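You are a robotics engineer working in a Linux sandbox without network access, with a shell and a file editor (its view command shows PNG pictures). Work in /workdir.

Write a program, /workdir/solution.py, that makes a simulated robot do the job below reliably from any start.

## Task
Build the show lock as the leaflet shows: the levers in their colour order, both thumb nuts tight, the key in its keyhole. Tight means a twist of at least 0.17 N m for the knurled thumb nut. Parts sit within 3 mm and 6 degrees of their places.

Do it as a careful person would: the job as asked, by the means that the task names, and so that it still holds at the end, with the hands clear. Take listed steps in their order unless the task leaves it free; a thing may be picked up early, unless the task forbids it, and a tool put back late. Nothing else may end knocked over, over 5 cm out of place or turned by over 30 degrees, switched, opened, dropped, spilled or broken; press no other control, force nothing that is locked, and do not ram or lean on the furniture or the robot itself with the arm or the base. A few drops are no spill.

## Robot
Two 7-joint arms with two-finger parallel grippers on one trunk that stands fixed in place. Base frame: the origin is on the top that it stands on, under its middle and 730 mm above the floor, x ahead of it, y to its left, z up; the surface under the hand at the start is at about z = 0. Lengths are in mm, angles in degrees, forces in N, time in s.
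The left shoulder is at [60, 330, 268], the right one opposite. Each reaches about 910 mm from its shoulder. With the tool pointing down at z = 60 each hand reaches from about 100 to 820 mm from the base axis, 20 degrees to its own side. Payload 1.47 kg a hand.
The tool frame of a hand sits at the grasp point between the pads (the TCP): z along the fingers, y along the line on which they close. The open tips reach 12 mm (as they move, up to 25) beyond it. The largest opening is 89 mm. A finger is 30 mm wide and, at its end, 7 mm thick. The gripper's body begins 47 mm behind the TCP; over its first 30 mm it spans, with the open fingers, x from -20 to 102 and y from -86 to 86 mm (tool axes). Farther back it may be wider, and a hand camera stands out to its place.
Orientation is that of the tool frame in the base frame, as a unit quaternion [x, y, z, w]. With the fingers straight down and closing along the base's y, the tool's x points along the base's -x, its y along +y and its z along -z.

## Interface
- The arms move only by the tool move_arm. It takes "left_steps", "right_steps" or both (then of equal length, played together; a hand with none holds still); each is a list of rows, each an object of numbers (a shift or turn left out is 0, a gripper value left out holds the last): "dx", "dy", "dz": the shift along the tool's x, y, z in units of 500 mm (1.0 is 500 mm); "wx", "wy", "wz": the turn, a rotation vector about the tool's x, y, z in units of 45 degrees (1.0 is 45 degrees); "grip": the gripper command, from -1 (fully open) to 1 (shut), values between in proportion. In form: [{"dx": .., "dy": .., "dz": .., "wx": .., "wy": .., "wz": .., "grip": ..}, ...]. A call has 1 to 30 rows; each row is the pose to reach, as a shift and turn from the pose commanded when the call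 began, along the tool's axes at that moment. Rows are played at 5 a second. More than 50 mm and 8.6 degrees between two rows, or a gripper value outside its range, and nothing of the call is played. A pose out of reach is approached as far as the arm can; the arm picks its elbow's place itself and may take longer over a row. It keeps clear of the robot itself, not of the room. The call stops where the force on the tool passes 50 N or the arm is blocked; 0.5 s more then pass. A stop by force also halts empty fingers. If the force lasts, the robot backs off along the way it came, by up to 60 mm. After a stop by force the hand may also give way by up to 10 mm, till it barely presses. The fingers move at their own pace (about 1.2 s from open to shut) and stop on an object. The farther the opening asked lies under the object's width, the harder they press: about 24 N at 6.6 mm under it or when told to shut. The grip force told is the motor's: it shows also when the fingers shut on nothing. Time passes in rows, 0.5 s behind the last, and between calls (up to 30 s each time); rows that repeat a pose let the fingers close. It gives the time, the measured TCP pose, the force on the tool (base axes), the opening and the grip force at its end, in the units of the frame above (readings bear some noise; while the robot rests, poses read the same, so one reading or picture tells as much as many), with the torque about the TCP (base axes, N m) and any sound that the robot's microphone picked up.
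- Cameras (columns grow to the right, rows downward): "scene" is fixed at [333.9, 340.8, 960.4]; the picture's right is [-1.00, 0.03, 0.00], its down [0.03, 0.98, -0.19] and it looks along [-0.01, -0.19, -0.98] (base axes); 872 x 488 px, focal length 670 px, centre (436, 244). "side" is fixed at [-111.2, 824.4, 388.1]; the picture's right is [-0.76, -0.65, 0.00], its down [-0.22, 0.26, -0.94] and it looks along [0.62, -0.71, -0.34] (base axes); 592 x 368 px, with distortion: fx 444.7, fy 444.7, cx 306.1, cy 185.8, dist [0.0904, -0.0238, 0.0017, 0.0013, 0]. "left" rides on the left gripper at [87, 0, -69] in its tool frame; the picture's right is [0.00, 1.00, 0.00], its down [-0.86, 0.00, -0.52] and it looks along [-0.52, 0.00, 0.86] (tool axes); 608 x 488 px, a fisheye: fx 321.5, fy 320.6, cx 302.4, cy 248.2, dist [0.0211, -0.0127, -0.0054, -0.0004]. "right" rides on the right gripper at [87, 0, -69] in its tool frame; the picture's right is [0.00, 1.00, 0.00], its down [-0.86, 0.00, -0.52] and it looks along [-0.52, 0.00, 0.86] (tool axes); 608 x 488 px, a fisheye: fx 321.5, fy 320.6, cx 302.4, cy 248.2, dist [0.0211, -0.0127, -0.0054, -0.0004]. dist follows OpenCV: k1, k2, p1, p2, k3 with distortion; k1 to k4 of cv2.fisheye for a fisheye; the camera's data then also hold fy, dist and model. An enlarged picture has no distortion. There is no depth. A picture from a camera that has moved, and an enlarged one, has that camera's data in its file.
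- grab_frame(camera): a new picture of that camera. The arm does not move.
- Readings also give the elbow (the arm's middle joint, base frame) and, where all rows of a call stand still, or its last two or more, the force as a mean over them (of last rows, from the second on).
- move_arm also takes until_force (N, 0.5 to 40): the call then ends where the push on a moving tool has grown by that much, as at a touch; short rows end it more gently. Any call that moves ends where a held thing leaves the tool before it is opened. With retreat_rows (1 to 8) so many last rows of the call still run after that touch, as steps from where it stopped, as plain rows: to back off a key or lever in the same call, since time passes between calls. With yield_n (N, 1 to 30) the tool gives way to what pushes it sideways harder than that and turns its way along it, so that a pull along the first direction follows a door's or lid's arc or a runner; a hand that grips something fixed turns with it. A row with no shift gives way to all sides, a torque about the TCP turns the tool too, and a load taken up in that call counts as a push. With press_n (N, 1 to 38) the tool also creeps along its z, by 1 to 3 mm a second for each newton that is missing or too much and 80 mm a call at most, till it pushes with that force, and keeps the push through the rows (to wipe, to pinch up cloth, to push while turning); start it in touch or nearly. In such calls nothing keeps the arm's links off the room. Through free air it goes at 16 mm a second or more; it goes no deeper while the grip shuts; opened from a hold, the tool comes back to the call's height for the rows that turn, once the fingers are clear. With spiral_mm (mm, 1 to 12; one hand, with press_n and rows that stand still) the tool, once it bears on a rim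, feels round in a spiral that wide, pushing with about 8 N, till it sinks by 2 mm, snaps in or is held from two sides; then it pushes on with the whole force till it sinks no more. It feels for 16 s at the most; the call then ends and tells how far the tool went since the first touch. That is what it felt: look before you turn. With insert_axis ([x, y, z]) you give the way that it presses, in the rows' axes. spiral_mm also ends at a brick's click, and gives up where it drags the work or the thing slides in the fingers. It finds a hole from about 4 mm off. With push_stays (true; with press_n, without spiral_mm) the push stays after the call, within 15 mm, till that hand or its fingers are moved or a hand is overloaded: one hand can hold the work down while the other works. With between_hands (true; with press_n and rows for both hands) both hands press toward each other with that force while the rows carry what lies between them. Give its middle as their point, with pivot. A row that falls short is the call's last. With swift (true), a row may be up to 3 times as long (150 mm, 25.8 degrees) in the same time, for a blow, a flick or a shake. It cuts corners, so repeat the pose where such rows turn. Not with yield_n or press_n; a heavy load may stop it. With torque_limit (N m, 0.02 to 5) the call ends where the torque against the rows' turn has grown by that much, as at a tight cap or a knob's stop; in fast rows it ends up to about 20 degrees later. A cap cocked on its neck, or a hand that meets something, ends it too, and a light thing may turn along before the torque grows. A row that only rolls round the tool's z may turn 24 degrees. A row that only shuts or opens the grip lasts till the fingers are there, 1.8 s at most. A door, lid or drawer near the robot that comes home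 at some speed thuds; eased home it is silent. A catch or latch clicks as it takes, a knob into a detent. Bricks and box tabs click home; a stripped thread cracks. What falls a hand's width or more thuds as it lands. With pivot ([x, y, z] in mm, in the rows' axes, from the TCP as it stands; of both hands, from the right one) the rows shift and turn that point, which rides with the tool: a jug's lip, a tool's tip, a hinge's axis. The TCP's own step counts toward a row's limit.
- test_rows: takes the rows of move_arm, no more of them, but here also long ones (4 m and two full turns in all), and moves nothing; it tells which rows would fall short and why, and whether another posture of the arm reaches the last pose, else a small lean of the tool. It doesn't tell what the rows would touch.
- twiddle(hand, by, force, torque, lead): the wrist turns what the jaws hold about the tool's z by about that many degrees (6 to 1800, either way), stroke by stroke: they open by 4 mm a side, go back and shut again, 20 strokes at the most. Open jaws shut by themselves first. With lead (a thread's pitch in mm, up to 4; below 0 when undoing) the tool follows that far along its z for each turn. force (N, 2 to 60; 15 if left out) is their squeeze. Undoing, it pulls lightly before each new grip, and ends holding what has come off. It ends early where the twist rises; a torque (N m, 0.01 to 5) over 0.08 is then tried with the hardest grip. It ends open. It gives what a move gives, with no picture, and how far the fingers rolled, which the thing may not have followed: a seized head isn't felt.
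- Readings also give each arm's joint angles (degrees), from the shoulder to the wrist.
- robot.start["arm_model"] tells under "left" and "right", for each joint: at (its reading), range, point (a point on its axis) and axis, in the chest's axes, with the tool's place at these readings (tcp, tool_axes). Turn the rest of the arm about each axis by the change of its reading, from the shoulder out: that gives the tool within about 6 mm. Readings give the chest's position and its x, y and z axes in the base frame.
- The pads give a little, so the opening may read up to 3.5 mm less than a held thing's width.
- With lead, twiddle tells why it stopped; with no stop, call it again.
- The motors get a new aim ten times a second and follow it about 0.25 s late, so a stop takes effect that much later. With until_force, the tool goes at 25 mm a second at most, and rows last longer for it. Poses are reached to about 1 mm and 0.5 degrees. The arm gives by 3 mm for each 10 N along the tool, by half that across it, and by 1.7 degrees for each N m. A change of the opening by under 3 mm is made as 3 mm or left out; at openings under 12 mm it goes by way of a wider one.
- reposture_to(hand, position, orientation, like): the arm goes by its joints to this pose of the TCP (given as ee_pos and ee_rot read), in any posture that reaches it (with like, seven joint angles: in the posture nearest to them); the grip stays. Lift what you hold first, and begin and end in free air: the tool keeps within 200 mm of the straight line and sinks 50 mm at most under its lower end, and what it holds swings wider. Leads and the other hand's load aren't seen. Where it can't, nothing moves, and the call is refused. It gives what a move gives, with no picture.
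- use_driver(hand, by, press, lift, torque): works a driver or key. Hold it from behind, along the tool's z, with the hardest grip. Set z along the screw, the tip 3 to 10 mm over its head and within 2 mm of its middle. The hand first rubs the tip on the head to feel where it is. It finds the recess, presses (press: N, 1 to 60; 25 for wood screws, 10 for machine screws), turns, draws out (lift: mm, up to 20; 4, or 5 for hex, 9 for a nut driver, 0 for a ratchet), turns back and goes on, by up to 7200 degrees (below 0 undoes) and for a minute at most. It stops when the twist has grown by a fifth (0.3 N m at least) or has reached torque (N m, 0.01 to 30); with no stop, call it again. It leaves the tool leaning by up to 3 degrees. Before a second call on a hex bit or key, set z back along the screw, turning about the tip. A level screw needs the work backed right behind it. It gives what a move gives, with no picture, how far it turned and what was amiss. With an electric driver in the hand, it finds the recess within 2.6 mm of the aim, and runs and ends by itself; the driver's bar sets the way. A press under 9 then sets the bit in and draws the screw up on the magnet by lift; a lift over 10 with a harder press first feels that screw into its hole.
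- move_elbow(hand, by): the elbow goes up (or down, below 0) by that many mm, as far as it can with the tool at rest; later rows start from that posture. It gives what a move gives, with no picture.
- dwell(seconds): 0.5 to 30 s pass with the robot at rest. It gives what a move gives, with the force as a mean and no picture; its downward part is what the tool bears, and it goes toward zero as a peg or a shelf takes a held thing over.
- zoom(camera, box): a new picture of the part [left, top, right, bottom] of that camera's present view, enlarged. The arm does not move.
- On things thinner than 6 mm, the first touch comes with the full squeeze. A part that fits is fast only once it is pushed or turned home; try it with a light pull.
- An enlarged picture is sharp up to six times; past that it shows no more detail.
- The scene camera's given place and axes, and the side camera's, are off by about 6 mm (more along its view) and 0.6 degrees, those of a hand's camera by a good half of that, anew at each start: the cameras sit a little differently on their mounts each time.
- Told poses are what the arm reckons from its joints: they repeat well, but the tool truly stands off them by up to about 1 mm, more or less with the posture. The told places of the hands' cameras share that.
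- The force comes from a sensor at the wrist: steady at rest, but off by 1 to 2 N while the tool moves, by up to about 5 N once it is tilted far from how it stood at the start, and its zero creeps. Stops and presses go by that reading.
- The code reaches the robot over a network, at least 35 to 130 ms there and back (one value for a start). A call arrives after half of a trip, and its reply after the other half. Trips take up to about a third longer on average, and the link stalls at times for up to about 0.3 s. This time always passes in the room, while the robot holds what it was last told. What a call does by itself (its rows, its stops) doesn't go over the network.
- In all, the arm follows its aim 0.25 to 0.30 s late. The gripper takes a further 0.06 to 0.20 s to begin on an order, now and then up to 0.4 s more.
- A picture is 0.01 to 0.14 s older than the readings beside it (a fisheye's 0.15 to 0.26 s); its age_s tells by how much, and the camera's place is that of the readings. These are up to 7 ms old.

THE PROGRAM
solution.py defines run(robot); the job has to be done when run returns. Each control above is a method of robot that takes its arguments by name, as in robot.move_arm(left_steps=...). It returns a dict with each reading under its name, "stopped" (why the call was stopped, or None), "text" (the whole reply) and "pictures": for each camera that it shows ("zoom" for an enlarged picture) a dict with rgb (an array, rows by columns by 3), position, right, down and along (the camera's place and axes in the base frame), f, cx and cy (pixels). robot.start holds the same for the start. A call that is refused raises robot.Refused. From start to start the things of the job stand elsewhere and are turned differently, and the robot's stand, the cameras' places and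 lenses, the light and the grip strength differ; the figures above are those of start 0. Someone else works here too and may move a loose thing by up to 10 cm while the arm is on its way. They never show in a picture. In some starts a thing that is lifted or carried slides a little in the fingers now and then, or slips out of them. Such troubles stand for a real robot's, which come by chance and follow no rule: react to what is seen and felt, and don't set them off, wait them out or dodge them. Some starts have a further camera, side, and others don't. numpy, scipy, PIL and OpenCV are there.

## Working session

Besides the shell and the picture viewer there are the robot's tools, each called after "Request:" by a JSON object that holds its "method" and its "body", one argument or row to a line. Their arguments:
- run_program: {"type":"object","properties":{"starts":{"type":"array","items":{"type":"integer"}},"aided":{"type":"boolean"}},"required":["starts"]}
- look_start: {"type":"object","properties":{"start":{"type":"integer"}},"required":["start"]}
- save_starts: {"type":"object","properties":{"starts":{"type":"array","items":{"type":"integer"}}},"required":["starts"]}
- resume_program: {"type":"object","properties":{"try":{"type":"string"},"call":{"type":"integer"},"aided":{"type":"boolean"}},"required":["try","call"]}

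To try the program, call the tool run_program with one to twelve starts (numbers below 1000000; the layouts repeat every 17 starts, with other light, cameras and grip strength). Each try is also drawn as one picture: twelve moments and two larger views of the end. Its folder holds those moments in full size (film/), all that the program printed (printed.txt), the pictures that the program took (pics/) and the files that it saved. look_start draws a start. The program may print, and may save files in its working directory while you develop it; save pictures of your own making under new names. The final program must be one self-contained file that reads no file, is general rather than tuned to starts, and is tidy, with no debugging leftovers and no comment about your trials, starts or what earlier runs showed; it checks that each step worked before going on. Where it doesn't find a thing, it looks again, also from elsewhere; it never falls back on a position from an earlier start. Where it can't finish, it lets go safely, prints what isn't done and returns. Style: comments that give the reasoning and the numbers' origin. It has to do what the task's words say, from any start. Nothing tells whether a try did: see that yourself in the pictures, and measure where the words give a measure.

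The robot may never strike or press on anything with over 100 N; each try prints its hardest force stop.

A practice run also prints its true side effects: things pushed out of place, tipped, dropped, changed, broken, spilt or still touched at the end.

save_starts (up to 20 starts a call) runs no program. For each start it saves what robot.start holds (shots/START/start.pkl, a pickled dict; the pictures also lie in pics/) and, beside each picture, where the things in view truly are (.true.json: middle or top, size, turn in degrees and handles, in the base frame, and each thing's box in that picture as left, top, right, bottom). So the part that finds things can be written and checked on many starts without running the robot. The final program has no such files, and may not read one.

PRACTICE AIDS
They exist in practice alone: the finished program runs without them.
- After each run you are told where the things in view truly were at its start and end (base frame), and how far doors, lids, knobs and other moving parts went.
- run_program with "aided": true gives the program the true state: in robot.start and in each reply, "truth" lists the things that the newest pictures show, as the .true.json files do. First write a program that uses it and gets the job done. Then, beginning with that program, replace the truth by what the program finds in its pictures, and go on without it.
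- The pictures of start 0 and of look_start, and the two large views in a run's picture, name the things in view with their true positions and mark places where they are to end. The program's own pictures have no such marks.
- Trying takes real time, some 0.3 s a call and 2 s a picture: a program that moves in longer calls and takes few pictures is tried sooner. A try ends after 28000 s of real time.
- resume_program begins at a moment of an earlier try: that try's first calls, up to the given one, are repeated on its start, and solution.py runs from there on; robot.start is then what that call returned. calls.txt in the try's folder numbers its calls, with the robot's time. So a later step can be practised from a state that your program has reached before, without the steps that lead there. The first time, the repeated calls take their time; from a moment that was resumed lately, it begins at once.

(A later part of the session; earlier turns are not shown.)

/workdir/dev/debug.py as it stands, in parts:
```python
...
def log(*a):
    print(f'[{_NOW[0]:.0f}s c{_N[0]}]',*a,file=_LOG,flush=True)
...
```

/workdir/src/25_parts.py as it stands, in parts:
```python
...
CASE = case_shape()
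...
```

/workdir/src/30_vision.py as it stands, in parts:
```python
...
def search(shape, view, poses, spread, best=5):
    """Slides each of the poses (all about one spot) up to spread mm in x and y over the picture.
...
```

```bash
cd /workdir && cat src/65_plan.py src/70_build.py
```

```text
# ---------------------------------------------------------------------------------------
# Planning: which arm, which grip, and by way of which place
# ---------------------------------------------------------------------------------------

LATCH_OUT = 13.0  # the latch goes in this far out, so that the fingers stay outside the wall
SLACK = 10.0      # the fingers come down this much wider than the part
SNUG = 5.0        # and this much in the case, where there is no more room

Plan = namedtuple("Plan", "cost arm grip target")


def hover(T):
    """Where the hand waits and looks: 115 mm off, partly above and partly behind."""
    return raised(T @ pose(z=-69), 46)


def release(part, grip):
    """The best attitude in which to let a held part go: cost, pose, and its pose at rest.

    Best is to end upright, with little to topple and little to fall once the hand is down.
    """
    shape, hand = part.shape, apply(grip.pose, hand_points(grip.width + SNUG))
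    attitudes = [np.eye(4)] + [pose(pitch=180)] * part.flips
    attitudes += [downward(0, 0, 0, 0, tilt) @ inv(grip.pose) for tilt in range(-55, 36, 5)]
    options = []
    for T in attitudes:
        if lean_of(T @ grip.pose) > 120:
            down = shape.settles(-T[2, :3])
            low = min(shape.lowest(T), apply(T, hand)[:, 2].min())
            cost = part.off_upright(down) / 3 + angle(-T[2, :3], down) / 5 + shape.lowest(T) - low
            T = pose(*-apply(T, shape.centre)[:2], -low) @ T
            options.append((cost, T, down))
    cost, T, down = min(options, key=lambda option: option[0])
    return cost, T, shape.laid(T, down)


class Planner(Bench):
    def obstacles(self, but):
        return self.things(but) + [(RIB, T) for T in self.ribs.values()]

    def near_seat(self, part):
        """A part that is nearly in its place can be taken the way it was put in."""
        centre = part.shape.centre
        return np.linalg.norm(apply(part.pose, centre) - apply(self.case.pose @ part.seat, centre)) < 6

    def endings(self, part):
        """Every way to put the part in that leaves the hand room."""
        room = self.map.room([(shape, T) for shape, T in self.things(part)
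                              if np.linalg.norm(T[:2, 3] - self.case.pose[:2, 3]) > 70], 0)
        for arm, grip, turn in product((self.left, self.right), part.grips, part.turns):
            target = part.seat @ pose(LATCH_OUT * (part.shape is LATCH), yaw=turn)
            T = self.case.pose @ target @ grip.pose
            if room(apply(T, hand_points(grip.width))) >= 2:
                yield Plan(1.5 * arm.strain(T), arm, grip, target)

    def pick_cost(self, part):
        """Returns a function: how awkward is it for this arm to take the part with this grip?"""
        # Unknown things on the mat are up to 45 mm high; round a part on a rest, it is the rest.
        low = part.shape.lowest(part.pose)
        room = self.map.room(self.obstacles(part), 45 if low < 5 else low - 2)

        def cost(arm, grip):
            T, points = part.pose @ grip.pose, hand_points(grip.width + SLACK)
            margin = room(np.vstack([apply(T, points), apply(T @ pose(z=-40), points)]))
            if self.near_seat(part) and lean_of(grip.pose) > 179:
                margin = 16
            failures = sum(np.abs(between(T, U)).max() < 25 for U in part.failed)
            return (arm.strain(T) + grip.penalty + 8 * failures + 3 * (arm is not self.active)
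                    + ((16 - margin) / 3 if margin >= 0 else np.inf))
        return cost

    def first_in_reach(self, plans, *tool_poses):
        """The cheapest plan whose poses its arm can reach, with as few changes of arm as may be."""
        plans, tested = sorted((p for p in plans if p.cost < np.inf), key=lambda p: p.cost), {}
        for arm in dict.fromkeys(p.arm for p in plans):
            self.use(arm)
            for plan in [p for p in plans if p.arm is arm][:80]:
                for T in (tool_pose(plan) for tool_pose in tool_poses):
                    key = arm.side, (np.round(T, 2) + 0.0).tobytes()
                    if key not in tested:
                        tested[key] = arm.reaches(hover(T), T)
                    if not tested[key]:
                        break
                else:
                    return plan
        return None

    def at_seat(self, plan):
        return self.case.pose @ plan.target @ plan.grip.pose

    def plan(self, part):
        """How to take the part; the plan has no target if the part has to be moved first."""
        def at_part(plan):
            return part.pose @ plan.grip.pose

        cost, endings = self.pick_cost(part), list(self.endings(part))
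        direct = [p._replace(cost=p.cost + cost(p.arm, p.grip)) for p in endings
                  if lean_of(part.pose) < 35]
        self.ending = self.first_in_reach(direct, at_part, self.at_seat)
        if self.ending:
            return self.ending
        self.ending = self.first_in_reach(endings, self.at_seat)
        if not self.ending:
            raise Trouble(f"no arm can reach the place of the {part.name}")
        moves = [Plan(cost(arm, grip), arm, grip, None) for grip in part.pinch_grips()
                 for arm in (self.left, self.right)]
        moves = [p._replace(cost=p.cost + release(part, p.grip)[0]) for p in moves if p.cost < np.inf]
        plan = self.first_in_reach(moves, at_part)
        if not plan:
            raise Trouble(f"no arm can get at the {part.name}")
        return plan

    def free_place(self, arm, part):
        """Where on the mat this arm can let the part go, and how the part will lie there."""
        room, grip, then = self.map.room(self.obstacles(part), 45), self.held, self.ending
        _, T, resting = release(part, grip)
        tool, next_tool = T @ grip.pose, resting @ then.grip.pose
        points = [apply(U, part.shape.points[::6]) * [1, 1, 0] for U in (T, resting)]
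        points.append(apply(tool, hand_points(grip.width + SLACK)))
        upright = lean_of(resting) < 10
        if upright:
            points.append(apply(next_tool, hand_points(then.grip.width + SLACK)))
        points, options = np.vstack(points), []
        for x, y in product(range(160, 460, 20), range(-140, 500, 20)):
            if room(np.array([[x, y, 0]])) == 16 and self.map.on_mat(np.array([[x, y + 90, 0]])):
                for place in (pose(x, y, 0, yaw) for yaw in range(0, 360, 30)):
                    margin = room(apply(place, points))
                    if margin >= 4:
                        cost = arm.strain(place @ tool) + (16 - margin) / 8
                        cost += then.arm.strain(place @ next_tool if upright else place @ tool)
                        options.append((cost + np.linalg.norm((place - arm.pose)[:2, 3]) / 300, place))
        for _, place in sorted(options, key=lambda option: option[0])[:40]:
            if arm.reaches(hover(place @ tool), place @ tool):
                return place @ T, place @ resting
        raise Trouble(f"there is no free place for the {part.name}")


# ---------------------------------------------------------------------------------------
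# Building
# ---------------------------------------------------------------------------------------

TWIST = 0.25  # N m; asked for is 0.17, and the wrist's reading errs a little
ATTEMPTS = 10


def misplacement(part, T):
    """How far (mm, degrees) a pose in the case is from the part's place."""
    centre = part.shape.centre
    spin = wrap(yaw_of(T) - yaw_of(part.seat), part.period) if part.period else 0
    return np.linalg.norm(apply(T, centre) - apply(part.seat, centre)), np.hypot(spin, lean_of(T))


def in_place(part, T):
    """The task allows 3 mm and 6 degrees; a quarter of that is left for errors of measuring."""
    distance, turn = misplacement(part, T)
    return distance < 2.25 and turn < 4.5


class Builder(Planner):
    # --- handling

    def check_grip(self, arm, part):
        # The pads give, so the opening may read up to 3.5 mm less than the width.
        if not max(self.held.width - 4.5, 1) < arm.gap < self.held.width + 2.5:
            raise Trouble(f"the fingers do not hold the {part.name} as they should")

    def reach_down(self, arm, part, T):
        arm.move(T @ pose(z=-50))
        if arm.feel(T @ pose(z=-6), stride=5) > 3:
            raise Trouble(f"the fingers met something above the {part.name}")
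        arm.settle(T)

    def take(self, arm, part, grip):
        """Picks the part up; False if it has moved, so that the plan no longer holds."""
        planned = part.pose
        arm.set_gap(grip.width + (SNUG if self.near_seat(part) else SLACK))
        arm.travel(hover(planned @ grip.pose))
        arm.rest()
        if not self.look_at_loose(arm, part):
            part.pose = None
            return False
        if np.abs(between(planned, part.pose)).max() > 12:
            return False
        T = part.pose @ grip.pose
        part.failed.append(T)
        self.reach_down(arm, part, T)
        arm.set_gap(0)
        self.held = grip._replace(pose=inv(part.pose) @ arm.pose)
        try:
            self.check_grip(arm, part)
            self.held = self.look_at_held(arm, part, lifted=False)
        except Trouble:
            self.held = None
            raise
        part.failed.pop()
        part.pose = None
        # Slowly until it is off its rest, and straight up: the key has to leave its block.
        off, up = raised(arm.pose, 12), raised(arm.pose, 46)
        arm.run(arm.line(off, 6) + arm.line(up, start=off) + arm.line(hover(arm.pose), start=up))
        self.check_grip(arm, part)
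        return True

    def withdraw(self, arm):
        clear = arm.pose @ pose(z=-30)
        arm.run(arm.line(clear, 10) + arm.line(hover(arm.pose), start=clear))

    def let_go(self, arm, part):
        # The key's bow is 26 mm wide, and must not catch should it turn.
        arm.set_gap(34 if part is self.key else self.held.width + SNUG)
        self.held = None
        self.withdraw(arm)

    def put_down(self, arm, part):
        T, resting = self.free_place(arm, part)
        tool = T @ self.held.pose
        arm.travel(hover(tool))
        arm.move(raised(tool, 30))
        arm.feel(raised(tool, -1.5), stride=3)
        self.note(part, resting)
        self.let_go(arm, part)

    def measure(self, arm, part, slack):
        """Measures part and case from one spot, so that the camera's errors cancel.

        Low in the case less of the part shows, so there a change within slack counts as none.
        """
        arm.rest()
        self.check_grip(arm, part)
        seen, corners = self.look_at_held(arm, part), part.shape.corners
        if np.abs(apply(self.held.pose @ inv(seen.pose), corners) - corners).max() > slack:
            self.held = seen
        slide = between(self.ending.grip.pose, self.held.pose)
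        if part is not self.key and (np.abs(slide[[0, 2]]).max() > 4.5 or abs(slide[4]) > 8):
            raise Trouble(f"the {part.name} has slid too far in the fingers")
        self.look_at_case(arm, [(part.shape, arm.pose @ inv(self.held.pose))])

    def insert(self, arm, part, target):
        """Lowers the held part into the case until it is down at its place."""
        def tool(height):
            return self.case.pose @ raised(target, height) @ self.held.pose

        def height():
            return (arm.pose - tool(0))[2, 3]

        above = part.entry - target[2, 3]
        arm.travel(tool(max(above + 45, CARRY - 20 - tool(0)[2, 3])))
        self.measure(arm, part, 0)
        arm.move(tool(above + 15))
        arm.feel(tool(above), stride=4)
        # Fingers that reach below a lever must stop short of the next; it drops the rest.
        end = max(-1.0, 0.5 - apply(self.held.pose, hand_points(self.held.width))[:, 2].min())
        down = max(1.0, end + 1.2)
        if part.shape is NUT:
            # It slips 5 mm onto its stud before the thread begins.
            end, down = STUD_TOP - 8 - target[2, 3], STUD_TOP - 2 - target[2, 3]
        # Bevels need a firmer push, but that would turn a long part in the fingers.
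        push = 10 if part.shape.radius < 25 else 4
        # The camera looks along the tool's x, and so judges that direction worst.
        for attempt, (dx, dy) in enumerate(((0, 0), (0, 0), (1, 0), (-1, 0), (0, 1), (0, -1))):
            self.measure(arm, part, 0.3 if attempt else 1.0)
            arm.settle(tool(above) @ pose(dx, dy))
            for force in (4, push, push):
                before = height()
                arm.feel(raised(arm.pose, end - before), force)
                if height() < down:
                    return self.check_grip(arm, part)
                if height() > before - 0.5:
                    break
            arm.move(raised(arm.pose, above - height()), 8)
        raise Trouble(f"the {part.name} does not go in")

    def push_latch(self, arm, part):
        """Slides the latch home with the edge of the shut fingers."""
        def tool(out):
            # The head's nose, at y = -6, meets the middle of one finger; a finger is 30 mm wide.
            return self.case.pose @ part.seat @ downward(51 + 15 + out, -2.5, 4 + tip_reach(0), 0)

        start = tool(LATCH_OUT + 5)
        arm.set_gap(0)
        arm.travel(hover(start))
        self.reach_down(arm, part, start)
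        arm.feel(tool(0), force=8)
        part.pose = part.seat
        arm.move(start, 10)
        self.withdraw(arm)

    def tighten(self, arm, part):
        """Runs the nut down its stud, some six turns, until the wrist feels the twist."""
        if not self.held:
            T = self.where(part) @ self.ending.grip.pose
            arm.set_gap(self.ending.grip.width + SLACK)
            arm.travel(hover(T))
            self.reach_down(arm, part, T)
        # From here on the nut must not be lifted, as the case would come along.
        self.held = stopped = None
        for _ in range(6):
            stopped = stopped or arm.call("twiddle", hand=arm.side, by=1800, force=15, torque=TWIST,
                                          lead=1.0)["stopped"]
        if "torque asked" not in (stopped or ""):
            raise Trouble(f"the nut did not get tight ({stopped})")
        self.withdraw(arm)

    # --- the steps of the leaflet

    def bring(self, part):
        """Takes the part into the case, or at least to a better place on the table."""
        if part.pose is None:
            self.find(part)
        _, arm, grip, target = self.plan(part)
        self.use(arm)
        if not self.take(arm, part, grip):
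            return
        if target is None:
            return self.put_down(arm, part)
        self.insert(arm, part, target)
        part.pose, part.seated = target, True
        if part.shape is not NUT:
            self.let_go(arm, part)

    def inspect(self, part):
        """Where the part is in the case, if it can be seen. Bad news has to be seen twice."""
        arm, seen = self.active, None
        arm.rest()
        for _ in chain([None], self.look_round(arm, apply(self.where(part), part.shape.centre), 200)):
            self.look_at_case(arm)
            found = self.look_at_seated(arm, part)
            if found is not None and (in_place(part, found) or seen is not None):
                return found
            seen = seen if found is None else found
        return seen

    def install(self, part):
        """One attempt at a part; True once it is seen to be in its place."""
        if not part.seated:
            self.bring(part)
        if not part.seated:
            return False
        if part.shape is LATCH:
            self.push_latch(self.active, part)
        if part.shape is NUT:
            self.tighten(self.active, part)
        seen = self.inspect(part)
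        if seen is None:
            part.last_seen = apply(self.where(part), part.shape.centre)
            part.pose, part.seated = None, False
            raise Trouble(f"the {part.name} is not to be seen at its place")
        part.pose = seen
        if in_place(part, seen):
            return True
        if part.shape not in (LATCH, NUT):
            part.pose, part.seated = self.where(part), False
        raise Trouble(f"the {part.name} is off its place")

    def back_off(self, part):
        """Gets the hand up, whatever has happened. It only opens if that drops nothing."""
        arm = self.active
        arm.call("dwell", seconds=1.0)
        if self.held and arm.gap < 1:
            part.last_seen = apply(arm.pose @ inv(self.held.pose), part.shape.centre)
            self.held, part.pose, part.seated = None, None, False
        if not self.held and arm.readings[arm.side + "_grip_force"] > 1:
            arm.set_gap(arm.gap + SNUG)
        if arm.pose[2, 3] < CARRY:
            arm.play(arm.line(raised(arm.pose, CARRY - arm.pose[2, 3]), 15))

    def persist(self, action, part):
        """Tries until the action succeeds, starting afresh with empty hands after any trouble."""
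        case_moved = False
        for _ in range(ATTEMPTS):
            try:
                if case_moved:
                    self.find_case()
                    case_moved = False
                if self.held:
                    self.put_down(self.active, part)
                if action(part):
                    return
            except Trouble as trouble:
                print(f"Another attempt is needed: {trouble}.")
                case_moved |= isinstance(trouble, CaseMoved)
                self.back_off(part)
        raise Trouble(f"{ATTEMPTS} attempts at the {part.name} have failed")

    def get_bearings(self, case):
        self.survey([case], LOOKOUTS)
        if case.pose is None:
            raise Trouble("the case is nowhere to be seen")
        self.use(self.left)
        self.survey([self.block, *self.parts[:-1]], LOOKOUTS, 6)
        return True

    def build(self):
        self.persist(self.get_bearings, self.case)
        self.assemble()

    def assemble(self):
        for part in self.parts:
            if not part.seated:
                self.persist(self.install, part)
        self.park(self.active)


def run(robot):
    Builder(robot).build()
```

```bash
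cd /workdir && cat dev/debug.py dev/offline.py dev/env.py dev/lg.sh dev/om.py dev/t6.py dev/t7.py dev/edit.py dev/mkres.py dev/build.sh; nproc; free -g
```

```text
# ======================= DEBUG (never in the final file) =======================
import pickle, time, traceback, sys, zlib, base64
from PIL import Image
_T0=time.time(); _N=[0]; _LOG=open('log.txt','w'); _NOW=[0.0]
def log(*a):
    print(f'[{_NOW[0]:.0f}s c{_N[0]}]',*a,file=_LOG,flush=True)
_NAMES={v:k for k,v in list(globals().items()) if isinstance(v,Shape)}
def _name(s): return _NAMES.get(s) or [n+'w' for k,n in _NAMES.items() if vars(k).get('whole') is s][0]
def _p(T): return f'({T[0,3]:.1f},{T[1,3]:.1f},{T[2,3]:.1f} y{yaw_of(T):.1f} l{lean_of(T):.1f})' if T is not None else 'None'
def _overlay(v,shape,T,others,tag):
    im=v.picture['rgb'].copy(); m=v.shows(shape,T,others)
    for u in v.project(apply(T,shape.points[m])):
        if 1<u[0]<im.shape[1]-1 and 0<u[1]<im.shape[0]: im[int(u[1]),int(u[0])-1:int(u[0])+1]=(255,0,255)
    cv2.putText(im,tag,(4,16),0,.55,(255,255,0),1); Image.fromarray(im).save(f'o{_N[0]:04d}_{tag.split()[0]}.jpg',quality=88)
_depth=[0]
_fit,_best_fit,_recognise=fit,best_fit,recognise
def _report(shape,f,view,others):
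    if _depth[0]==0:
        log('  fit',_name(shape),f'{f.score:.2f}',_p(f.pose)); _overlay(view,shape,f.pose,others,f'{_name(shape)} {f.score:.2f}')
def fit(shape,T,view,freedom,reach=2.5,others=(),**k):
    f=_fit(shape,T,view,freedom,reach,others,**k); _report(shape,f,view,others); return f
def best_fit(shape,starts,view,freedom,reach=2.5,others=(),**k):
    _depth[0]+=1; f=_best_fit(shape,starts,view,freedom,reach,others,**k); _depth[0]-=1; _report(shape,f,view,others); return f
def recognise(part,view,spot,*a):
    _depth[0]+=1; f=_recognise(part,view,spot,*a); _depth[0]-=1
    log('  recognise',part.name,np.round(spot),f'{f.score:.2f}',_p(f.pose))
    return f
class _Robot:
    def __init__(s,r): s.r=r; s.start=r.start; s.Refused=r.Refused
    def __getattr__(s,name):
        def call(**k):
            try: rep=getattr(s.r,name)(**k)
            except s.r.Refused as e: log('  REFUSED',name,e); raise
            _N[0]+=1; _NOW[0]=rep.get('time_s',_NOW[0])
            if name=='test_rows':
                if 'every row is in reach' not in rep['text']: log('  test:',rep['text'][:110].replace('\n',' '))
            elif name not in('grab_frame','zoom','dwell','move_arm') or rep.get('stopped') or 'heard' in rep['text'] or 'sound' in rep['text']:
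                side='left' if 'left_steps' in k or k.get('hand')=='left' else 'right'
                extra=[l for l in rep['text'].split('\n') if not l.startswith(('left_','right_','time_s','chest','left joints','right joints'))]
                extra=' '.join(extra).replace("the force on the tool changed by as much as was asked; the commanded pose now lies on the row's","TOUCH")
                log('  ',name,{a:b for a,b in k.items() if 'steps' not in a},'|',extra[:330],rep.get(side+'_ee_pos'),'F',rep.get(side+'_wrist_force'),'M',rep.get(side+'_torque'),'gap',rep.get(side+'_finger_gap'))
            return rep
        return call
def _wrap(cls,name,show):
    f=getattr(cls,name)
    def g(self,*a,**k):
        try: r=f(self,*a,**k)
        except Trouble as e:
            if not getattr(e,'logged',0): e.logged=1; log(name,'TROUBLE',e)
            raise
        t=show(self,a,r)
        if t: log(name,t)
        return r
    setattr(cls,name,g)
_wrap(Bench,'calibrate',lambda s,a,r:f'{a[0].side} fix {np.round(between(np.eye(4),a[0].fix),2)} case {_p(s.case.pose)}')
_wrap(Bench,'look_at_held',lambda s,a,r:f'{a[1].name} change {np.round(between(r.pose,s.held.pose),2)} gap {a[0].gap}')
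_wrap(Planner,'plan',lambda s,a,r:f'=== {a[0].name} {_p(a[0].pose)} {r.arm.side} cost {r.cost:.1f} pick {np.round(r.arm.polar(a[0].pose@r.grip.pose))} '+(f'RELAY w{r.grip.width}' if r.target is None else f'place {np.round(r.arm.polar(s.at_seat(r))[:4])}'))
_wrap(Planner,'free_place',lambda s,a,r:_p(r[0])+_p(r[1]))
_wrap(Builder,'inspect',lambda s,a,r:f'>>> {a[0].name} '+('None' if r is None else f'{np.round(misplacement(a[0],r),1)} {np.round(between(a[0].seat,r),1)}'))
_wrap(Builder,'install',lambda s,a,r:None)
_wrap(Bench,'find',lambda s,a,r:f'{a[0].name} {_p(a[0].pose)}')
_wrap(Arm,'feel',lambda s,a,r:f'left {r:.2f} off {np.round(between(s.pose,a[0]),2)} F {s.readings[s.side+"_wrist_force"]}')
_wrap(Arm,'travel',lambda s,a,r:f'{s.side} {np.round(s.polar(s.pose)[:4])} J {np.round(s.joints)} elbow {np.round(s.readings[s.side+"_elbow"])}')
_wrap(Arm,'settle',lambda s,a,r:f'{np.round(between(s.pose,a[0]),2)}')
def _all(s): return [s.case,s.block,*s.parts]
def _state(s):
    arms={a.side:{k:v for k,v in vars(a).items() if k not in('robot','readings')} for a in (s.left,s.right)}
    arms={a:{**d,'lens':{**d['lens'],'rgb':np.zeros_like(d['lens']['rgb'])}} for a,d in arms.items()}
    return dict(arms=arms,readings={k:v for k,v in s.left.readings.items() if k.startswith(('left_','right_'))},
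        parts=[(p.pose,p.seated,p.last_seen) for p in _all(s)],ribs={_all(s).index(p):T for p,T in s.ribs.items()},
        map={k:v for k,v in vars(s.map).items() if k!='grid'},active=s.active.side)
def restore(robot,st):
    class R: start=None
    b=Builder.__new__(Builder); rd=st['readings']; init=Arm.__init__
    def fake(a,r,side,readings): vars(a).update(st['arms'][side]); a.robot=robot; a.readings=rd
    Arm.__init__=fake; R.start={}; b.__init__(R); Arm.__init__=init
    b.active=getattr(b,st['active'])
    for p,(T,sd,ls) in zip(_all(b),st['parts']): p.pose,p.seated,p.last_seen=T,sd,ls
    b.ribs={_all(b)[i]:T for i,T in st['ribs'].items()}; vars(b.map).update(st['map'])
    return b
_install=Builder.install
def _inst(s,part):
    open(f'state_{_N[0]}_{part.name.split()[0]}.pkl','wb').write(zlib.compress(pickle.dumps(_state(s)))); return _install(s,part)
Builder.install=_inst
def resume(robot,blob,call):
    _N[0]=call; b=restore(robot,pickle.loads(zlib.decompress(base64.b64decode(blob)))); b.left.rest()
    return b
_run=run
def run(robot):
    np.set_printoptions(suppress=True,linewidth=200)
    try: _run(_Robot(robot))
    except Exception: log(traceback.format_exc()); print(traceback.format_exc()[-300:])
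    print('real',round(time.time()-_T0),'s, cpu',round(time.process_time()))
from env import *
import zlib,re
_src=open('/workdir/dev/debug.py').read()
exec(_src[_src.index('def _all(s)'):_src.index('_install=')],globals())
exec(_src[_src.index('def _p(T)'):_src.index('def _overlay')],globals())
P=_p
def load(f,robot=None): return restore(robot,pickle.loads(zlib.decompress(open(f,'rb').read())))
def states(run): return sorted(glob.glob(f'/workdir/runs/{run}/state_*.pkl'),key=lambda f:int(f.split('_')[-2]))
def shots(run):
    d=f'/workdir/runs/{run}'; calls=[l.split() for l in open(d+'/calls.txt')]
    n=[int(c[0]) for c in calls if len(c)>3 and c[3] in('zoom','grab_frame')]
    files=[f for f in sorted(glob.glob(d+'/pics/*.png')) if not f.split('/')[-1].startswith('000')]
    return dict(zip(n[-len(files):],files))
np.set_printoptions(suppress=True,linewidth=200,precision=2)
import sys,glob,json,pickle
sys.path.insert(0,'/workdir/dev')
for f in sorted(glob.glob('/workdir/src/*.py')): exec(compile(open(f).read(),f,'exec'))
from mont import mont
from PIL import Image
def pic(f):
    p=json.load(open(f.replace('.png','.json'))); p['rgb']=np.array(Image.open(f).convert('RGB'))
    for k in ('position','right','down','along'): p[k]=np.array(p[k],float)
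    return p
def truth(s):
    T={}
    for f in glob.glob(f'/workdir/shots/{s%17}/pics/*.true.json'):
        for t in json.load(open(f))['things']: T[(t['name'],tuple(t['centre']))]=t
    return list(T.values())
def overlay(v,things,scale=1,col=((255,0,255),(0,255,255),(255,255,0))):
    im=cv2.resize(v.picture['rgb'],None,fx=scale,fy=scale,interpolation=cv2.INTER_CUBIC)
    for k,(s,T) in enumerate(things):
        m=v.shows(s,T,[t for j,t in enumerate(things) if j!=k])
        for u in v.project(apply(T,s.points[m]))*scale:
            im[int(u[1]),int(u[0])]=col[k%3]; im[int(u[1]),int(u[0])-1]=col[k%3]
    return im
#!/bin/bash
# usage: lg.sh rundir [from-pattern] 
sed -n "/${2:-.}/,\$p" /workdir/runs/$1/log.txt | grep -v "^ \|^Trace\|recognise.* 0\.[0-4]" | sed 's/ elbow.*//' | cut -c1-${3:-150}
# usage: om.py RUN size cols call1 call2 ... -> /tmp/k.png (overlays by call number)
import sys,glob; from PIL import Image
run,size,cols=sys.argv[1],int(sys.argv[2]),int(sys.argv[3])
fs=[sorted(glob.glob(f'/workdir/runs/{run}/o{int(c):04d}_*.jpg'))[-1] for c in sys.argv[4:]]
W=Image.new('RGB',(size*cols,size*((len(fs)+cols-1)//cols)))
for i,f in enumerate(fs):
    im=Image.open(f); im=im.resize((size,int(size*im.height/im.width)),Image.LANCZOS); W.paste(im,(size*(i%cols),size*(i//cols)))
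W.save('/tmp/k.png')
import sys; sys.path.insert(0,'/workdir/dev')
import glob,re,time,zlib,json,pickle
for f in sorted(glob.glob('/workdir/src/[0-3]*.py'))+['/workdir/src/40_arm.py']: exec(compile(open(f).read(),f,'exec'))
from PIL import Image
from mont import mont
np.set_printoptions(suppress=True,linewidth=200,precision=2)
def pic(f):
    p=json.load(open(f.replace('.png','.json'))); p['rgb']=np.array(Image.open(f).convert('RGB'))
    for k in ('position','right','down','along'): p[k]=np.array(p[k],float)
    return p
def overlay(v,things,scale=1,col=((255,0,255),(0,255,255),(255,255,0))):
    im=cv2.resize(v.picture['rgb'],None,fx=scale,fy=scale,interpolation=cv2.INTER_CUBIC)
    for k,(s,T) in enumerate(things):
        m=v.shows(s,T,[t for j,t in enumerate(things) if j!=k])
        for u in v.project(apply(T,s.points[m]))*scale:
            im[int(u[1]),int(u[0])]=col[k%3]; im[int(u[1]),int(u[0])-1]=col[k%3]
    return im
def fits(run):
    d=f'/workdir/runs/{run}'; L=open(d+'/log.txt').read().split('\n')
    st=pickle.loads(zlib.decompress(open(sorted(glob.glob(d+'/state_*.pkl'),key=lambda f:int(f.split('_')[-2]))[-1],'rb').read()))
    calls=[l.split() for l in open(d+'/calls.txt')]
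    shots=[int(c[0]) for c in calls if len(c)>3 and c[3] in('zoom','grab_frame')]
    files=[f for f in sorted(glob.glob(d+'/pics/*.png')) if not f.split('/')[-1].startswith('000')]
    at=dict(zip(shots,files)); out=[]
    for i,l in enumerate(L):
        m=re.match(r'\[\d+s c(\d+)\]\s+fit (\w+) ([\d.]+) n\d+ \(([-\d.]+),([-\d.]+),([-\d.]+) y([-\d.]+)',l)
        if m:
            held=re.search(r'look_at_held.*gap ([\d.]+)',L[i+1])
            out.append((int(m[1]),m[2],float(m[3]),pose(*map(float,m.groups()[3:])),at.get(int(m[1])),held and float(held[1])))
    return st,out
if __name__=='__main__':
    ims=[]
    for run in ('013_start11','013_start16'):
        st,F=fits(run); arm=st['arms']['left']
        for c,name,sc,T,f,gap in F:
            if name=='CASE' or f is None: continue
            p=pic(f); v=View(p,arm['fix'])
            if gap: v.blockers=[(finger_shape(gap),v.told@inv(arm['mount']))]
            S=globals()[name]; t=time.time()
            r=fit(v.model(S,T),pose(0.5,-0.5)@T,v,(9,9,0.5,0.5,0.5,9))
            if run[-2:]=='11' or name in('KEY','BLOCK','NUT'): print(c,name,sc,f'{r.score:.2f}',between(T,r.pose),gap,f'{time.time()-t:.2f}s', v.model(S,T) is S)
            if name=='BLOCK':
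                K=r.pose@KEY_IN_BLOCK
                k=fit(v.model(KEY,K),K,v,(1,1,1,2,2,5),others=[(BLOCK,r.pose)]); print('   key',f'{k.score:.2f}',between(K,k.pose)); ims.append(overlay(v,[(v.model(KEY,K),k.pose),(BLOCK,r.pose)]))
            if name=='KEY': ims.append(overlay(v,[(v.model(KEY,T),r.pose)]))
    ims=[cv2.resize(i,(450,450)) for i in ims[:8]]; ims+=[ims[0]*0]*(8-len(ims))
    Image.fromarray(np.vstack([np.hstack(ims[:4]),np.hstack(ims[4:])])).save('/tmp/k.png')
from offline import *
import time
# planning offline on an old state with the new code
st=pickle.loads(zlib.decompress(open(states('013_start13')[0],'rb').read()))
st['parts']=[(st['case'],False,None),(st['block'],False,None)]+[(T,s,None) for T,s in st['parts']]; st['ribs']={}
b=restore(None,st)
for p in [b.case,b.block]+b.parts: b.note(p,p.pose)
Arm.reaches=lambda s,*a:True
Bench.use=lambda s,a:None
for p in b.parts[:0]:
    t=time.time(); r=b.plan(p); print(p.name,r.arm.side,f'{r.cost:.1f}',r.arm.polar(p.pose@r.grip.pose),r.target is not None,f'{time.time()-t:.1f}s',f'r{p.shape.radius:.0f}')
# near-base and fallen parts
def show(p,T):
    for k in range(4):
        b.note(p,T); t=time.time()
        try: r=b.plan(p)
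        except Trouble as e: print('   ',p.name,P(T),e); return
        if r.target is not None: print('   ',p.name,P(p.pose),'direct'); return
        b.held=r.grip; A,T=b.free_place(r.arm,p); b.held=None
        print('   ',p.name,P(p.pose),r.arm.side,f'cost {r.cost:.1f} w{r.grip.width}',r.arm.polar(p.pose@r.grip.pose).round(),'->',r.arm.polar(A@r.grip.pose).round(),'drop %.1f'%p.shape.lowest(A),P(A),P(T),f'{time.time()-t:.1f}s')
n={p.name.split()[0]:p for p in b.parts}
for name,T in (('nut',pose(109,411)),('nut',pose(125,261)),('latch',pose(171,409,0,200)),('bolt',pose(180,330,0,180)),('follower',pose(150,390)),('sleeve',pose(150,390,0,40))):
    print(name); old=n[name].pose; show(n[name],T); n[name].pose=old
n['latch'].pose=None; n['bolt'].pose=None
for name,d in (('sleeve',(0,1,0)),('follower',(1,0,0)),('follower',(0,0,1)),('nut',(0,0,1)),('nut',(1,0,0)),('latch',(0,1,0)),('latch',(0,-1,0)),('latch',(0,0,1)),('bolt',(0,1,0)),('bolt',(0,0,1)),('collar',(1,0,0)),('red',(0,0,1)),('red',(0,0,-1))):
    p=n[name]; old=p.pose; print(name,d); show(p,p.shape.laid(pose(330,260,0,30),p.shape.settles(np.array(d,float)))); p.pose=old
def sub(f,a,b,n=1):
    f='/workdir/'+f; s=open(f).read(); assert a in s,(f,a[:60]); open(f,'w').write(s.replace(a,b) if n==0 else s.replace(a,b,n))
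def between(f,a,b,new):
    f='/workdir/'+f; s=open(f).read(); i=s.index(a); j=s.index(b,i) if b else len(s); open(f,'w').write(s[:i]+new+s[j:])
# usage: mkres.py rundir partname  -> dev/res.py ; build with: dev/build.sh debug res
import sys,glob,base64
f=sorted(glob.glob(f'/workdir/runs/{sys.argv[1]}/state_*_{sys.argv[2]}.pkl'),key=lambda f:int(f.split('_')[-2]))[int(sys.argv[3]) if len(sys.argv)>3 else 0]; call=int(f.split('_')[-2])
open('/workdir/dev/res.py','w').write(f"\n_BLOB={base64.b64encode(open(f,'rb').read())!r}\ndef _run(robot):\n    resume(robot,_BLOB,{call}+1).assemble()\n"); print('resume at call',call)
#!/bin/bash
cd /workdir; cat src/*.py > solution.py
for a in "$@"; do cat dev/$a.py >> solution.py; done
python3 -m py_compile solution.py && rm -rf __pycache__ && wc -l solution.py
2
               total        used        free      shared  buff/cache   available
Mem:               3           0           3           0           0           3
Swap:              0           0           0
```

```bash
cd /workdir && awk '/c281\]/,/c640\]/' runs/014_start8/log.txt | grep -v "travel\|test:" | cut -c1-170 | head -120
```

```text
[434s c281]   fit FOLLOWER 0.93 (142.1,1.9,0.1 y141.0 l0.5)
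[434s c281] look_at_held follower change [ 0.43 -0.04  0.02 -0.33 -0.32  0.44] gap 13.9
[442s c285]   fit FOLLOWER 0.93 (301.6,175.1,93.5 y89.6 l0.4)
[442s c285] look_at_held follower change [ 0.07  0.09 -0.21 -0.03 -0.33  0.1 ] gap 13.9
[442s c286]   fit CASE 0.78 (274.9,130.8,-0.3 y-90.1 l0.4)
[446s c288] feel left 0.03 off [ 0.51 -0.66  0.07 -0.33 -0.09 -0.28] F [0.4, -0.5, 0.1]
[447s c290]   fit FOLLOWER 0.92 (301.1,175.2,29.2 y90.2 l0.6)
[447s c290] look_at_held follower change [ 0.03 -0.05  0.12 -0.01 -0.08 -0.58] gap 13.9
[447s c291]   fit CASE 0.75 (274.9,130.3,-0.7 y-90.0 l0.4)
[449s c293] settle [-0.14 -0.33  0.32 -0.02 -0.05  0.12]
[451s c294]    move_arm {'until_force': 4} | stopped in row 6 (right hand): TOUCH line, as far along as the tool got [302.4, 176.1, 74.0] F [0.2, -0.5, 0.8] M [0.1, 0.03,
[451s c294] feel left 2.72 off [-0.38  0.04  2.72 -0.   -0.   -0.  ] F [0.2, -0.5, 0.8]
[452s c295] feel left 2.72 off [-0.38  0.04  2.72 -0.   -0.   -0.  ] F [-0.4, -1.8, 4.2]
[455s c298]   fit FOLLOWER 0.86 (301.8,175.8,25.9 y91.0 l0.5)
[455s c298] look_at_held follower change [-0.01 -0.1   0.06 -0.08 -0.16 -0.83] gap 13.9
[455s c299]   fit CASE 0.76 (274.9,130.4,-0.7 y-90.0 l0.4)
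[457s c300] settle [ 0.55 -0.16  0.33 -0.03 -0.05  0.17]
[458s c301]    move_arm {'until_force': 4} | stopped in row 6 (right hand): TOUCH line, as far along as the tool got [302.3, 176.2, 73.9] F [0.2, -0.6, 0.9] M [0.09, 0.02
[458s c301] feel left 2.63 off [-1.   -0.09  2.62 -0.   -0.   -0.  ] F [0.2, -0.6, 0.9]
[460s c302] feel left 2.63 off [-0.23  0.06  2.63 -0.   -0.   -0.  ] F [-0.5, -1.9, 4.4]
[462s c305]   fit FOLLOWER 0.85 (301.6,175.7,25.7 y91.4 l0.7)
[462s c305] look_at_held follower change [ 0.04 -0.1  -0.17 -0.09 -0.32 -1.25] gap 13.9
[462s c306]   fit CASE 0.75 (274.9,130.5,-0.7 y-90.0 l0.3)
[465s c308] settle [0.18 0.54 0.06 0.12 0.15 0.1 ]
[467s c309]    move_arm {'until_force': 4} | stopped in row 6 (right hand): TOUCH line, as far along as the tool got [302.3, 177.3, 73.9] F [0.2, -0.5, 0.8] M [0.11, 0.02
[467s c309] feel left 2.67 off [-0.59 -0.04  2.66 -0.05  0.1  -0.  ] F [0.2, -0.5, 0.8]
[468s c310] feel left 2.67 off [-0.02  0.01  2.67 -0.   -0.    0.  ] F [-0.6, -2.1, 4.6]
[471s c313]   fit FOLLOWER 0.93 (301.4,176.3,25.7 y90.5 l0.9)
[471s c313] look_at_held follower change [ 0.22  0.14  0.06 -0.02 -0.39 -0.41] gap 13.9
[471s c314]   fit CASE 0.76 (274.8,130.4,-0.6 y-90.0 l0.4)
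[472s c315] settle [ 0.09 -0.08  0.43  0.2   0.09  0.15]
[474s c316]    move_arm {'until_force': 4} | stopped in row 4 (right hand): TOUCH line, as far along as the tool got [302.1, 175.7, 77.7] F [0.3, -0.5, 0.7] M [0.08, 0.03
[474s c316] feel left 6.42 off [-1.26 -0.15  6.41  0.    0.    0.  ] F [0.3, -0.5, 0.7]
[475s c317] feel left 5.60 off [-1.97  0.31  5.59 -0.17 -0.46 -0.1 ] F [1.8, 0.9, 6.3]
[477s c318] feel left 2.91 off [-2.4  -0.09  2.87 -0.11 -0.3  -0.  ] F [2.9, 1.1, 10.0]
[479s c321]   fit FOLLOWER 0.59 (300.9,175.3,25.5 y89.5 l3.7)
[479s c321]   fit FOLLOWER 0.90 (300.3,174.3,26.4 y92.7 l8.0)
[479s c321] look_at_held follower change [ 3.67 -0.1  -1.71  0.06 -7.97 -2.32] gap 13.6
[479s c321] install TROUBLE the follower has slid too far in the fingers
[485s c324] free_place (280.0,260.0,0.0 y120.0 l0.0)(280.0,260.0,0.0 y120.0 l0.0)
[494s c327] feel left 1.57 off [-0.62 -0.16  1.49 -0.26  0.09  0.11] F [0.0, 0.3, 2.5]
[498s c331] plan === follower (280.0,260.0,0.0 y120.0 l0.0) right cost 0.1 pick [ 70. 630.  51.  10.   0.  -0.   0.] place [ 64. 560.  73. -15.]
[503s c335]   fit FOLLOWER 0.98 (280.2,260.7,0.3 y120.6 l0.1)
[508s c337] feel left 0.45 off [-0.42  0.14  0.45 -0.09 -0.03 -0.07] F [0.2, -0.7, 0.7]
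[510s c339] settle [-0.36 -0.09 -0.15 -0.09 -0.03 -0.07]
[512s c341]   fit FOLLOWER 0.78 (280.1,261.4,0.3 y120.4 l0.3)
[512s c341] look_at_held follower change [ 0.48 -0.43 -0.05 -0.32  0.19  0.13] gap 13.9
[519s c345]   fit FOLLOWER 0.84 (301.2,175.1,94.6 y89.9 l0.7)
[519s c345] look_at_held follower change [ 0.02  0.46 -0.14 -0.14 -0.05  0.06] gap 13.9
[519s c346]   fit CASE 0.78 (275.0,130.9,-0.4 y-90.0 l0.4)
[523s c348] feel left -0.42 off [ 0.11 -0.24 -0.42 -0.02 -0.07 -0.08] F [0.0, -0.5, 0.2]
[524s c350]   fit FOLLOWER 0.90 (300.8,175.6,28.8 y89.9 l1.4)
[524s c350] look_at_held follower change [ 0.25 -0.68  0.   -0.39 -1.02  0.02] gap 13.9
[524s c351]   fit CASE 0.75 (274.7,130.3,-0.7 y-90.0 l0.5)
[524s c351] settle [-0.49 -0.2   0.17 -0.08 -0.14 -0.1 ]
[526s c352]    move_arm {'until_force': 4} | stopped in row 6 (right hand): TOUCH line, as far along as the tool got [302.1, 176.4, 73.7] F [0.3, -0.3, 1.0] M [0.1, 0.0, 
[526s c352] feel left 2.77 off [-0.68 -0.03  2.77 -0.    0.   -0.  ] F [0.3, -0.3, 1.0]
[527s c353] feel left 2.77 off [-0.48  0.06  2.77 -0.    0.   -0.  ] F [-0.6, -2.4, 6.2]
[529s c356]   fit FOLLOWER 0.90 (301.3,176.4,25.4 y90.9 l0.3)
[529s c356] look_at_held follower change [ 0.02 -0.29  0.07 -0.13 -0.01 -1.01] gap 13.9
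[529s c357]   fit CASE 0.76 (274.8,130.3,-0.8 y-90.0 l0.4)
[531s c358] settle [-0.    0.47 -0.16 -0.05  0.01  0.17]
[533s c359] feel left 2.44 off [-0.62 -0.73  2.46  0.   -0.    0.  ] F [-0.1, -1.1, 3.8]
[534s c360] feel left 2.44 off [-0.13  0.16  2.44  0.05 -0.1   0.  ] F [-0.6, -2.9, 7.4]
[536s c363]   fit FOLLOWER 0.90 (301.3,175.9,24.4 y90.8 l0.2)
[536s c363] look_at_held follower change [-0.23 -0.34 -0.41  0.03  0.63 -0.66] gap 13.9
[536s c364]   fit CASE 0.77 (274.8,130.3,-0.6 y-90.0 l0.4)
[540s c366] settle [ 0.24  0.03  0.24 -0.18 -0.11 -0.24]
[541s c367] feel left 2.62 off [-0.73 -0.08  2.64  0.   -0.    0.  ] F [-0.4, -1.1, 4.0]
[542s c368] feel left 2.72 off [-0.54  0.14  2.73  0.09 -0.21 -0.1 ] F [-0.8, -2.9, 8.8]
[545s c371]   fit FOLLOWER 0.90 (300.9,176.0,23.3 y89.7 l1.8)
[545s c371] look_at_held follower change [ 0.52  0.06  0.07 -0.13 -1.58  0.05] gap 13.9
[545s c372]   fit CASE 0.79 (274.7,130.4,-0.7 y-90.1 l0.4)
[546s c373] settle [ 0.08 -0.16  0.01 -0.22  0.21 -0.22]
[548s c374]    move_arm {'until_force': 4} | stopped in row 5 (right hand): TOUCH line, as far along as the tool got [300.8, 174.4, 73.6] F [0.3, -0.1, 0.7] M [0.12, -0.0
[548s c374] feel left 2.89 off [-0.31  0.17  2.89  0.05 -0.1   0.  ] F [0.3, -0.1, 0.7]
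[549s c375] feel left 2.69 off [-1.3   0.1   2.68  0.05 -0.1   0.  ] F [-0.2, -1.0, 4.8]
[552s c378]   fit FOLLOWER 0.87 (301.3,176.4,26.3 y91.1 l3.1)
[552s c378] look_at_held follower change [-1.14  0.01 -0.26  0.02  3.71 -1.45] gap 13.9
[552s c379]   fit CASE 0.78 (275.0,130.5,-0.7 y-90.0 l0.4)
[555s c381] settle [ 0.1   0.24 -0.23 -0.08 -0.26  0.28]
[556s c382]    move_arm {'until_force': 4} | stopped in row 5 (right hand): TOUCH line, as far along as the tool got [303.4, 176.5, 73.3] F [-0.4, -0.9, 1.2] M [0.12, -0.
[556s c382] feel left 2.87 off [-1.13  0.26  2.93  0.    0.    0.  ] F [-0.4, -0.9, 1.2]
[558s c383] feel left 2.67 off [-0.44  0.29  2.69  0.04 -0.1  -0.11] F [-1.4, -2.8, 5.9]
[560s c386]   fit FOLLOWER 0.71 (301.7,176.1,25.9 y90.3 l0.3)
[560s c386] look_at_held follower change [ 0.06 -0.08  0.16  0.01 -0.09 -0.09] gap 13.9
[560s c387]   fit CASE 0.82 (274.7,130.5,-0.7 y-90.1 l0.4)
[562s c388] settle [-0.06 -0.11  0.28 -0.08 -0.26 -0.13]
[563s c389]    move_arm {'until_force': 4} | stopped in row 6 (right hand): TOUCH line, as far along as the tool got [302.4, 177.2, 73.6] F [-0.2, -1.2, 1.3] M [0.12, -0.
[563s c389] feel left 3.19 off [-0.95 -0.28  3.25 -0.   -0.   -0.  ] F [-0.2, -1.2, 1.3]
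[565s c390] feel left 2.89 off [-0.27  0.02  2.91 -0.   -0.   -0.  ] F [-1.1, -3.2, 6.3]
[566s c391] install TROUBLE the follower does not go in
[570s c394] free_place (280.0,260.0,0.0 y120.0 l0.0)(280.0,260.0,0.0 y120.0 l0.0)
[578s c397]    move_arm {'until_force': 4.0} | stopped in row 12 (right hand): TOUCH line, as far along as the tool got [280.7, 260.4, 50.3] F [-0.3, -0.7, 1.0] M [0.11, 
[578s c397] feel left 2.05 off [ 0.24 -0.02  2.04 -0.34  0.08  0.18] F [-0.3, -0.7, 1.0]
[583s c401] plan === follower (280.0,260.0,0.0 y120.0 l0.0) right cost 0.1 pick [ 70. 630.  51.  10.   0.  -0.   0.] place [ 64. 560.  72. -15.]
[587s c405]   fit FOLLOWER 0.98 (279.6,259.5,0.1 y122.0 l0.1)
[592s c407] feel left -0.12 off [-0.01  0.12 -0.12 -0.18 -0.14  0.43] F [-0.4, -0.4, 0.4]
[593s c408] settle [ 0.26 -0.03  0.18  0.17  0.16 -0.05]
[594s c410]   fit FOLLOWER 0.83 (279.5,259.3,0.2 y121.7 l0.2)
[594s c410] look_at_held follower change [-0.41 -0.26 -0.08 -0.21  0.25  0.34] gap 13.9
[602s c414]   fit FOLLOWER 0.86 (301.7,175.9,93.8 y89.9 l0.5)
[602s c414] look_at_held follower change [ 0.02  0.    0.1   0.01  0.07 -0.1 ] gap 13.9
[602s c415]   fit CASE 0.79 (275.0,130.8,-0.6 y-90.1 l0.4)
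[605s c417] feel left 0.49 off [-0.18 -0.09  0.49 -0.    0.08 -0.08] F [-0.4, -0.6, 0.3]
[606s c419]   fit FOLLOWER 0.87 (301.2,175.7,29.6 y89.8 l1.2)
[606s c419] look_at_held follower change [ 0.31 -0.33 -0.03 -0.45 -0.7   0.07] gap 13.9
[606s c420]   fit CASE 0.77 (274.6,130.3,-0.6 y-90.0 l0.4)
[608s c421] settle [ 0.29  0.12 -0.37 -0.16 -0.14 -0.14]
[610s c422]    move_arm {'until_force': 4} | stopped in row 5 (right hand): TOUCH line, as far along as the tool got [301.5, 176.6, 73.7] F [-0.1, -0.6, 1.1] M [0.11, -0.
[610s c422] feel left 2.13 off [-1.05  0.27  2.15  0.06  0.15 -0.  ] F [-0.1, -0.6, 1.1]
[611s c423] feel left 2.13 off [-0.25 -0.02  2.13  0.    0.    0.  ] F [-0.8, -2.0, 4.4]
[613s c426]   fit FOLLOWER 0.88 (300.8,176.2,26.4 y90.1 l0.7)
[613s c426] look_at_held follower change [ 0.17 -0.29 -0.13 -0.31 -0.24 -0.28] gap 13.9
[613s c427]   fit CASE 0.79 (274.8,130.4,-0.6 y-90.0 l0.4)
[620s c432] settle [-0.12 -0.57  0.22 -0.11  0.05 -0.12]
[622s c433]    move_arm {'until_force': 4} | stopped in row 6 (right hand): TOUCH line, as far along as the tool got [301.8, 175.7, 73.7] F [-0.3, -0.5, 0.9] M [0.1, -0.0
[622s c433] feel left 2.11 off [-0.06  0.21  2.12 -0.06 -0.15  0.  ] F [-0.3, -0.5, 0.9]
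[623s c434] feel left 2.12 off [-0.18  0.06  2.12  0.06  0.15 -0.  ] F [-0.9, -2.0, 4.4]
[626s c437]   fit FOLLOWER 0.89 (301.4,175.5,26.4 y90.3 l0.4)
```

```bash
cd /workdir && cat > /tmp/h.py <<'E'
import re,glob
for d in sorted(glob.glob('runs/01[34]_*')):
    L=open(d+'/log.txt').read().split('\n'); out=[]
    calls={}
    name=None
    for i,l in enumerate(L):
        m=re.search(r'plan === (\w+)',l) or re.search(r'=== (\w+)',l)
        if m: name=m[1]; arm='R' if 'right' in l else 'L'
        if '>>>' in l or 'does not go in' in l:
            # last feel
            for j in range(i,0,-1):
                m=re.search(r'feel left ([-\d.]+) .* F \[.*, ([-\d.]+)\]',L[j])
                if m:
                    z=re.search(r'got \[.*?, .*?, ([-\d.]+)\]',L[j-1])
                    cz=[re.search(r'fit CASE [\d.]+ .*?\([-\d.]+,[-\d.]+,([-\d.]+)',L[k]) for k in range(j,0,-1)]
                    cz=[c for c in cz if c][0][1]
                    out.append(f"{name[:4]}{arm} {m[1]}/F{m[2]}/z{z[1] if z else '-'}/c{cz}"+('!' if 'not go' in l else '')); break
    print(d[5:],'  '.join(out))
E
python3 /tmp/h.py
```

```text
013_start11 
013_start13 
013_start16 
014_start1 
014_start14 latcR 3.22/F0.9/z51.2/c0.0!  latcR 3.15/F0.4/z51.9/c-0.1!  latcR 3.71/F0.5/z52.1/c-0.2!  latcR 3.36/F0.6/z51.8/c-0.1!  latcR 2.13/F0.7/z51.2/c-0.1!
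014_start2 latcR -0.38/F0.0/z-/c-0.0  boltR 0.92/F0.5/z-/c-0.1  sleeR 1.19/F2.9/z-/c-0.1
014_start3 latcL -0.37/F-0.2/z-/c-0.4  boltR 0.39/F-0.1/z-/c-0.1  sleeR 0.53/F0.9/z-/c0.2  follR 1.22/F0.6/z74.1/c0.3  redL -0.03/F-0.2/z-/c0.1  blueL 0.61/F0.0/z-/c0.1  goldL -0.03/F0.0/z-/c-0.3  greeL -0.29/F-0.1/z-/c-0.0  purpL 0.92/F-0.2/z-/c-0.6  collL 0.45/F-0.1/z-/c-0.2  coveL 1.68/F0.3/z79.6/c-0.4  nutL 2.50/F0.4/z86.6/c-0.4  nutL 1.94/F2.7/z-/c-0.2  keyL 0.61/F-0.7/z-/c-0.3
014_start7 
014_start8 latcR 0.07/F0.1/z-/c-0.2  boltR 0.71/F1.0/z-/c-0.1  sleeR 1.39/F0.7/z60.7/c-0.2  follR 2.89/F6.3/z-/c-0.7!  follR 2.56/F4.8/z-/c-0.7!  follR 2.80/F4.3/z-/c-0.5!  follR 3.36/F1.4/z72.5/c-0.4!  follR 1.97/F1.1/z73.8/c-0.8  redR -0.30/F0.5/z-/c-0.2  blueR -0.63/F0.4/z-/c-0.3  goldR 0.37/F0.6/z-/c-0.1  greeR 0.55/F1.6/z-/c-0.1  purpR -0.23/F0.7/z-/c-0.3  collR 0.36/F0.6/z-/c0.0  coveR 0.75/F1.4/z-/c0.0
```

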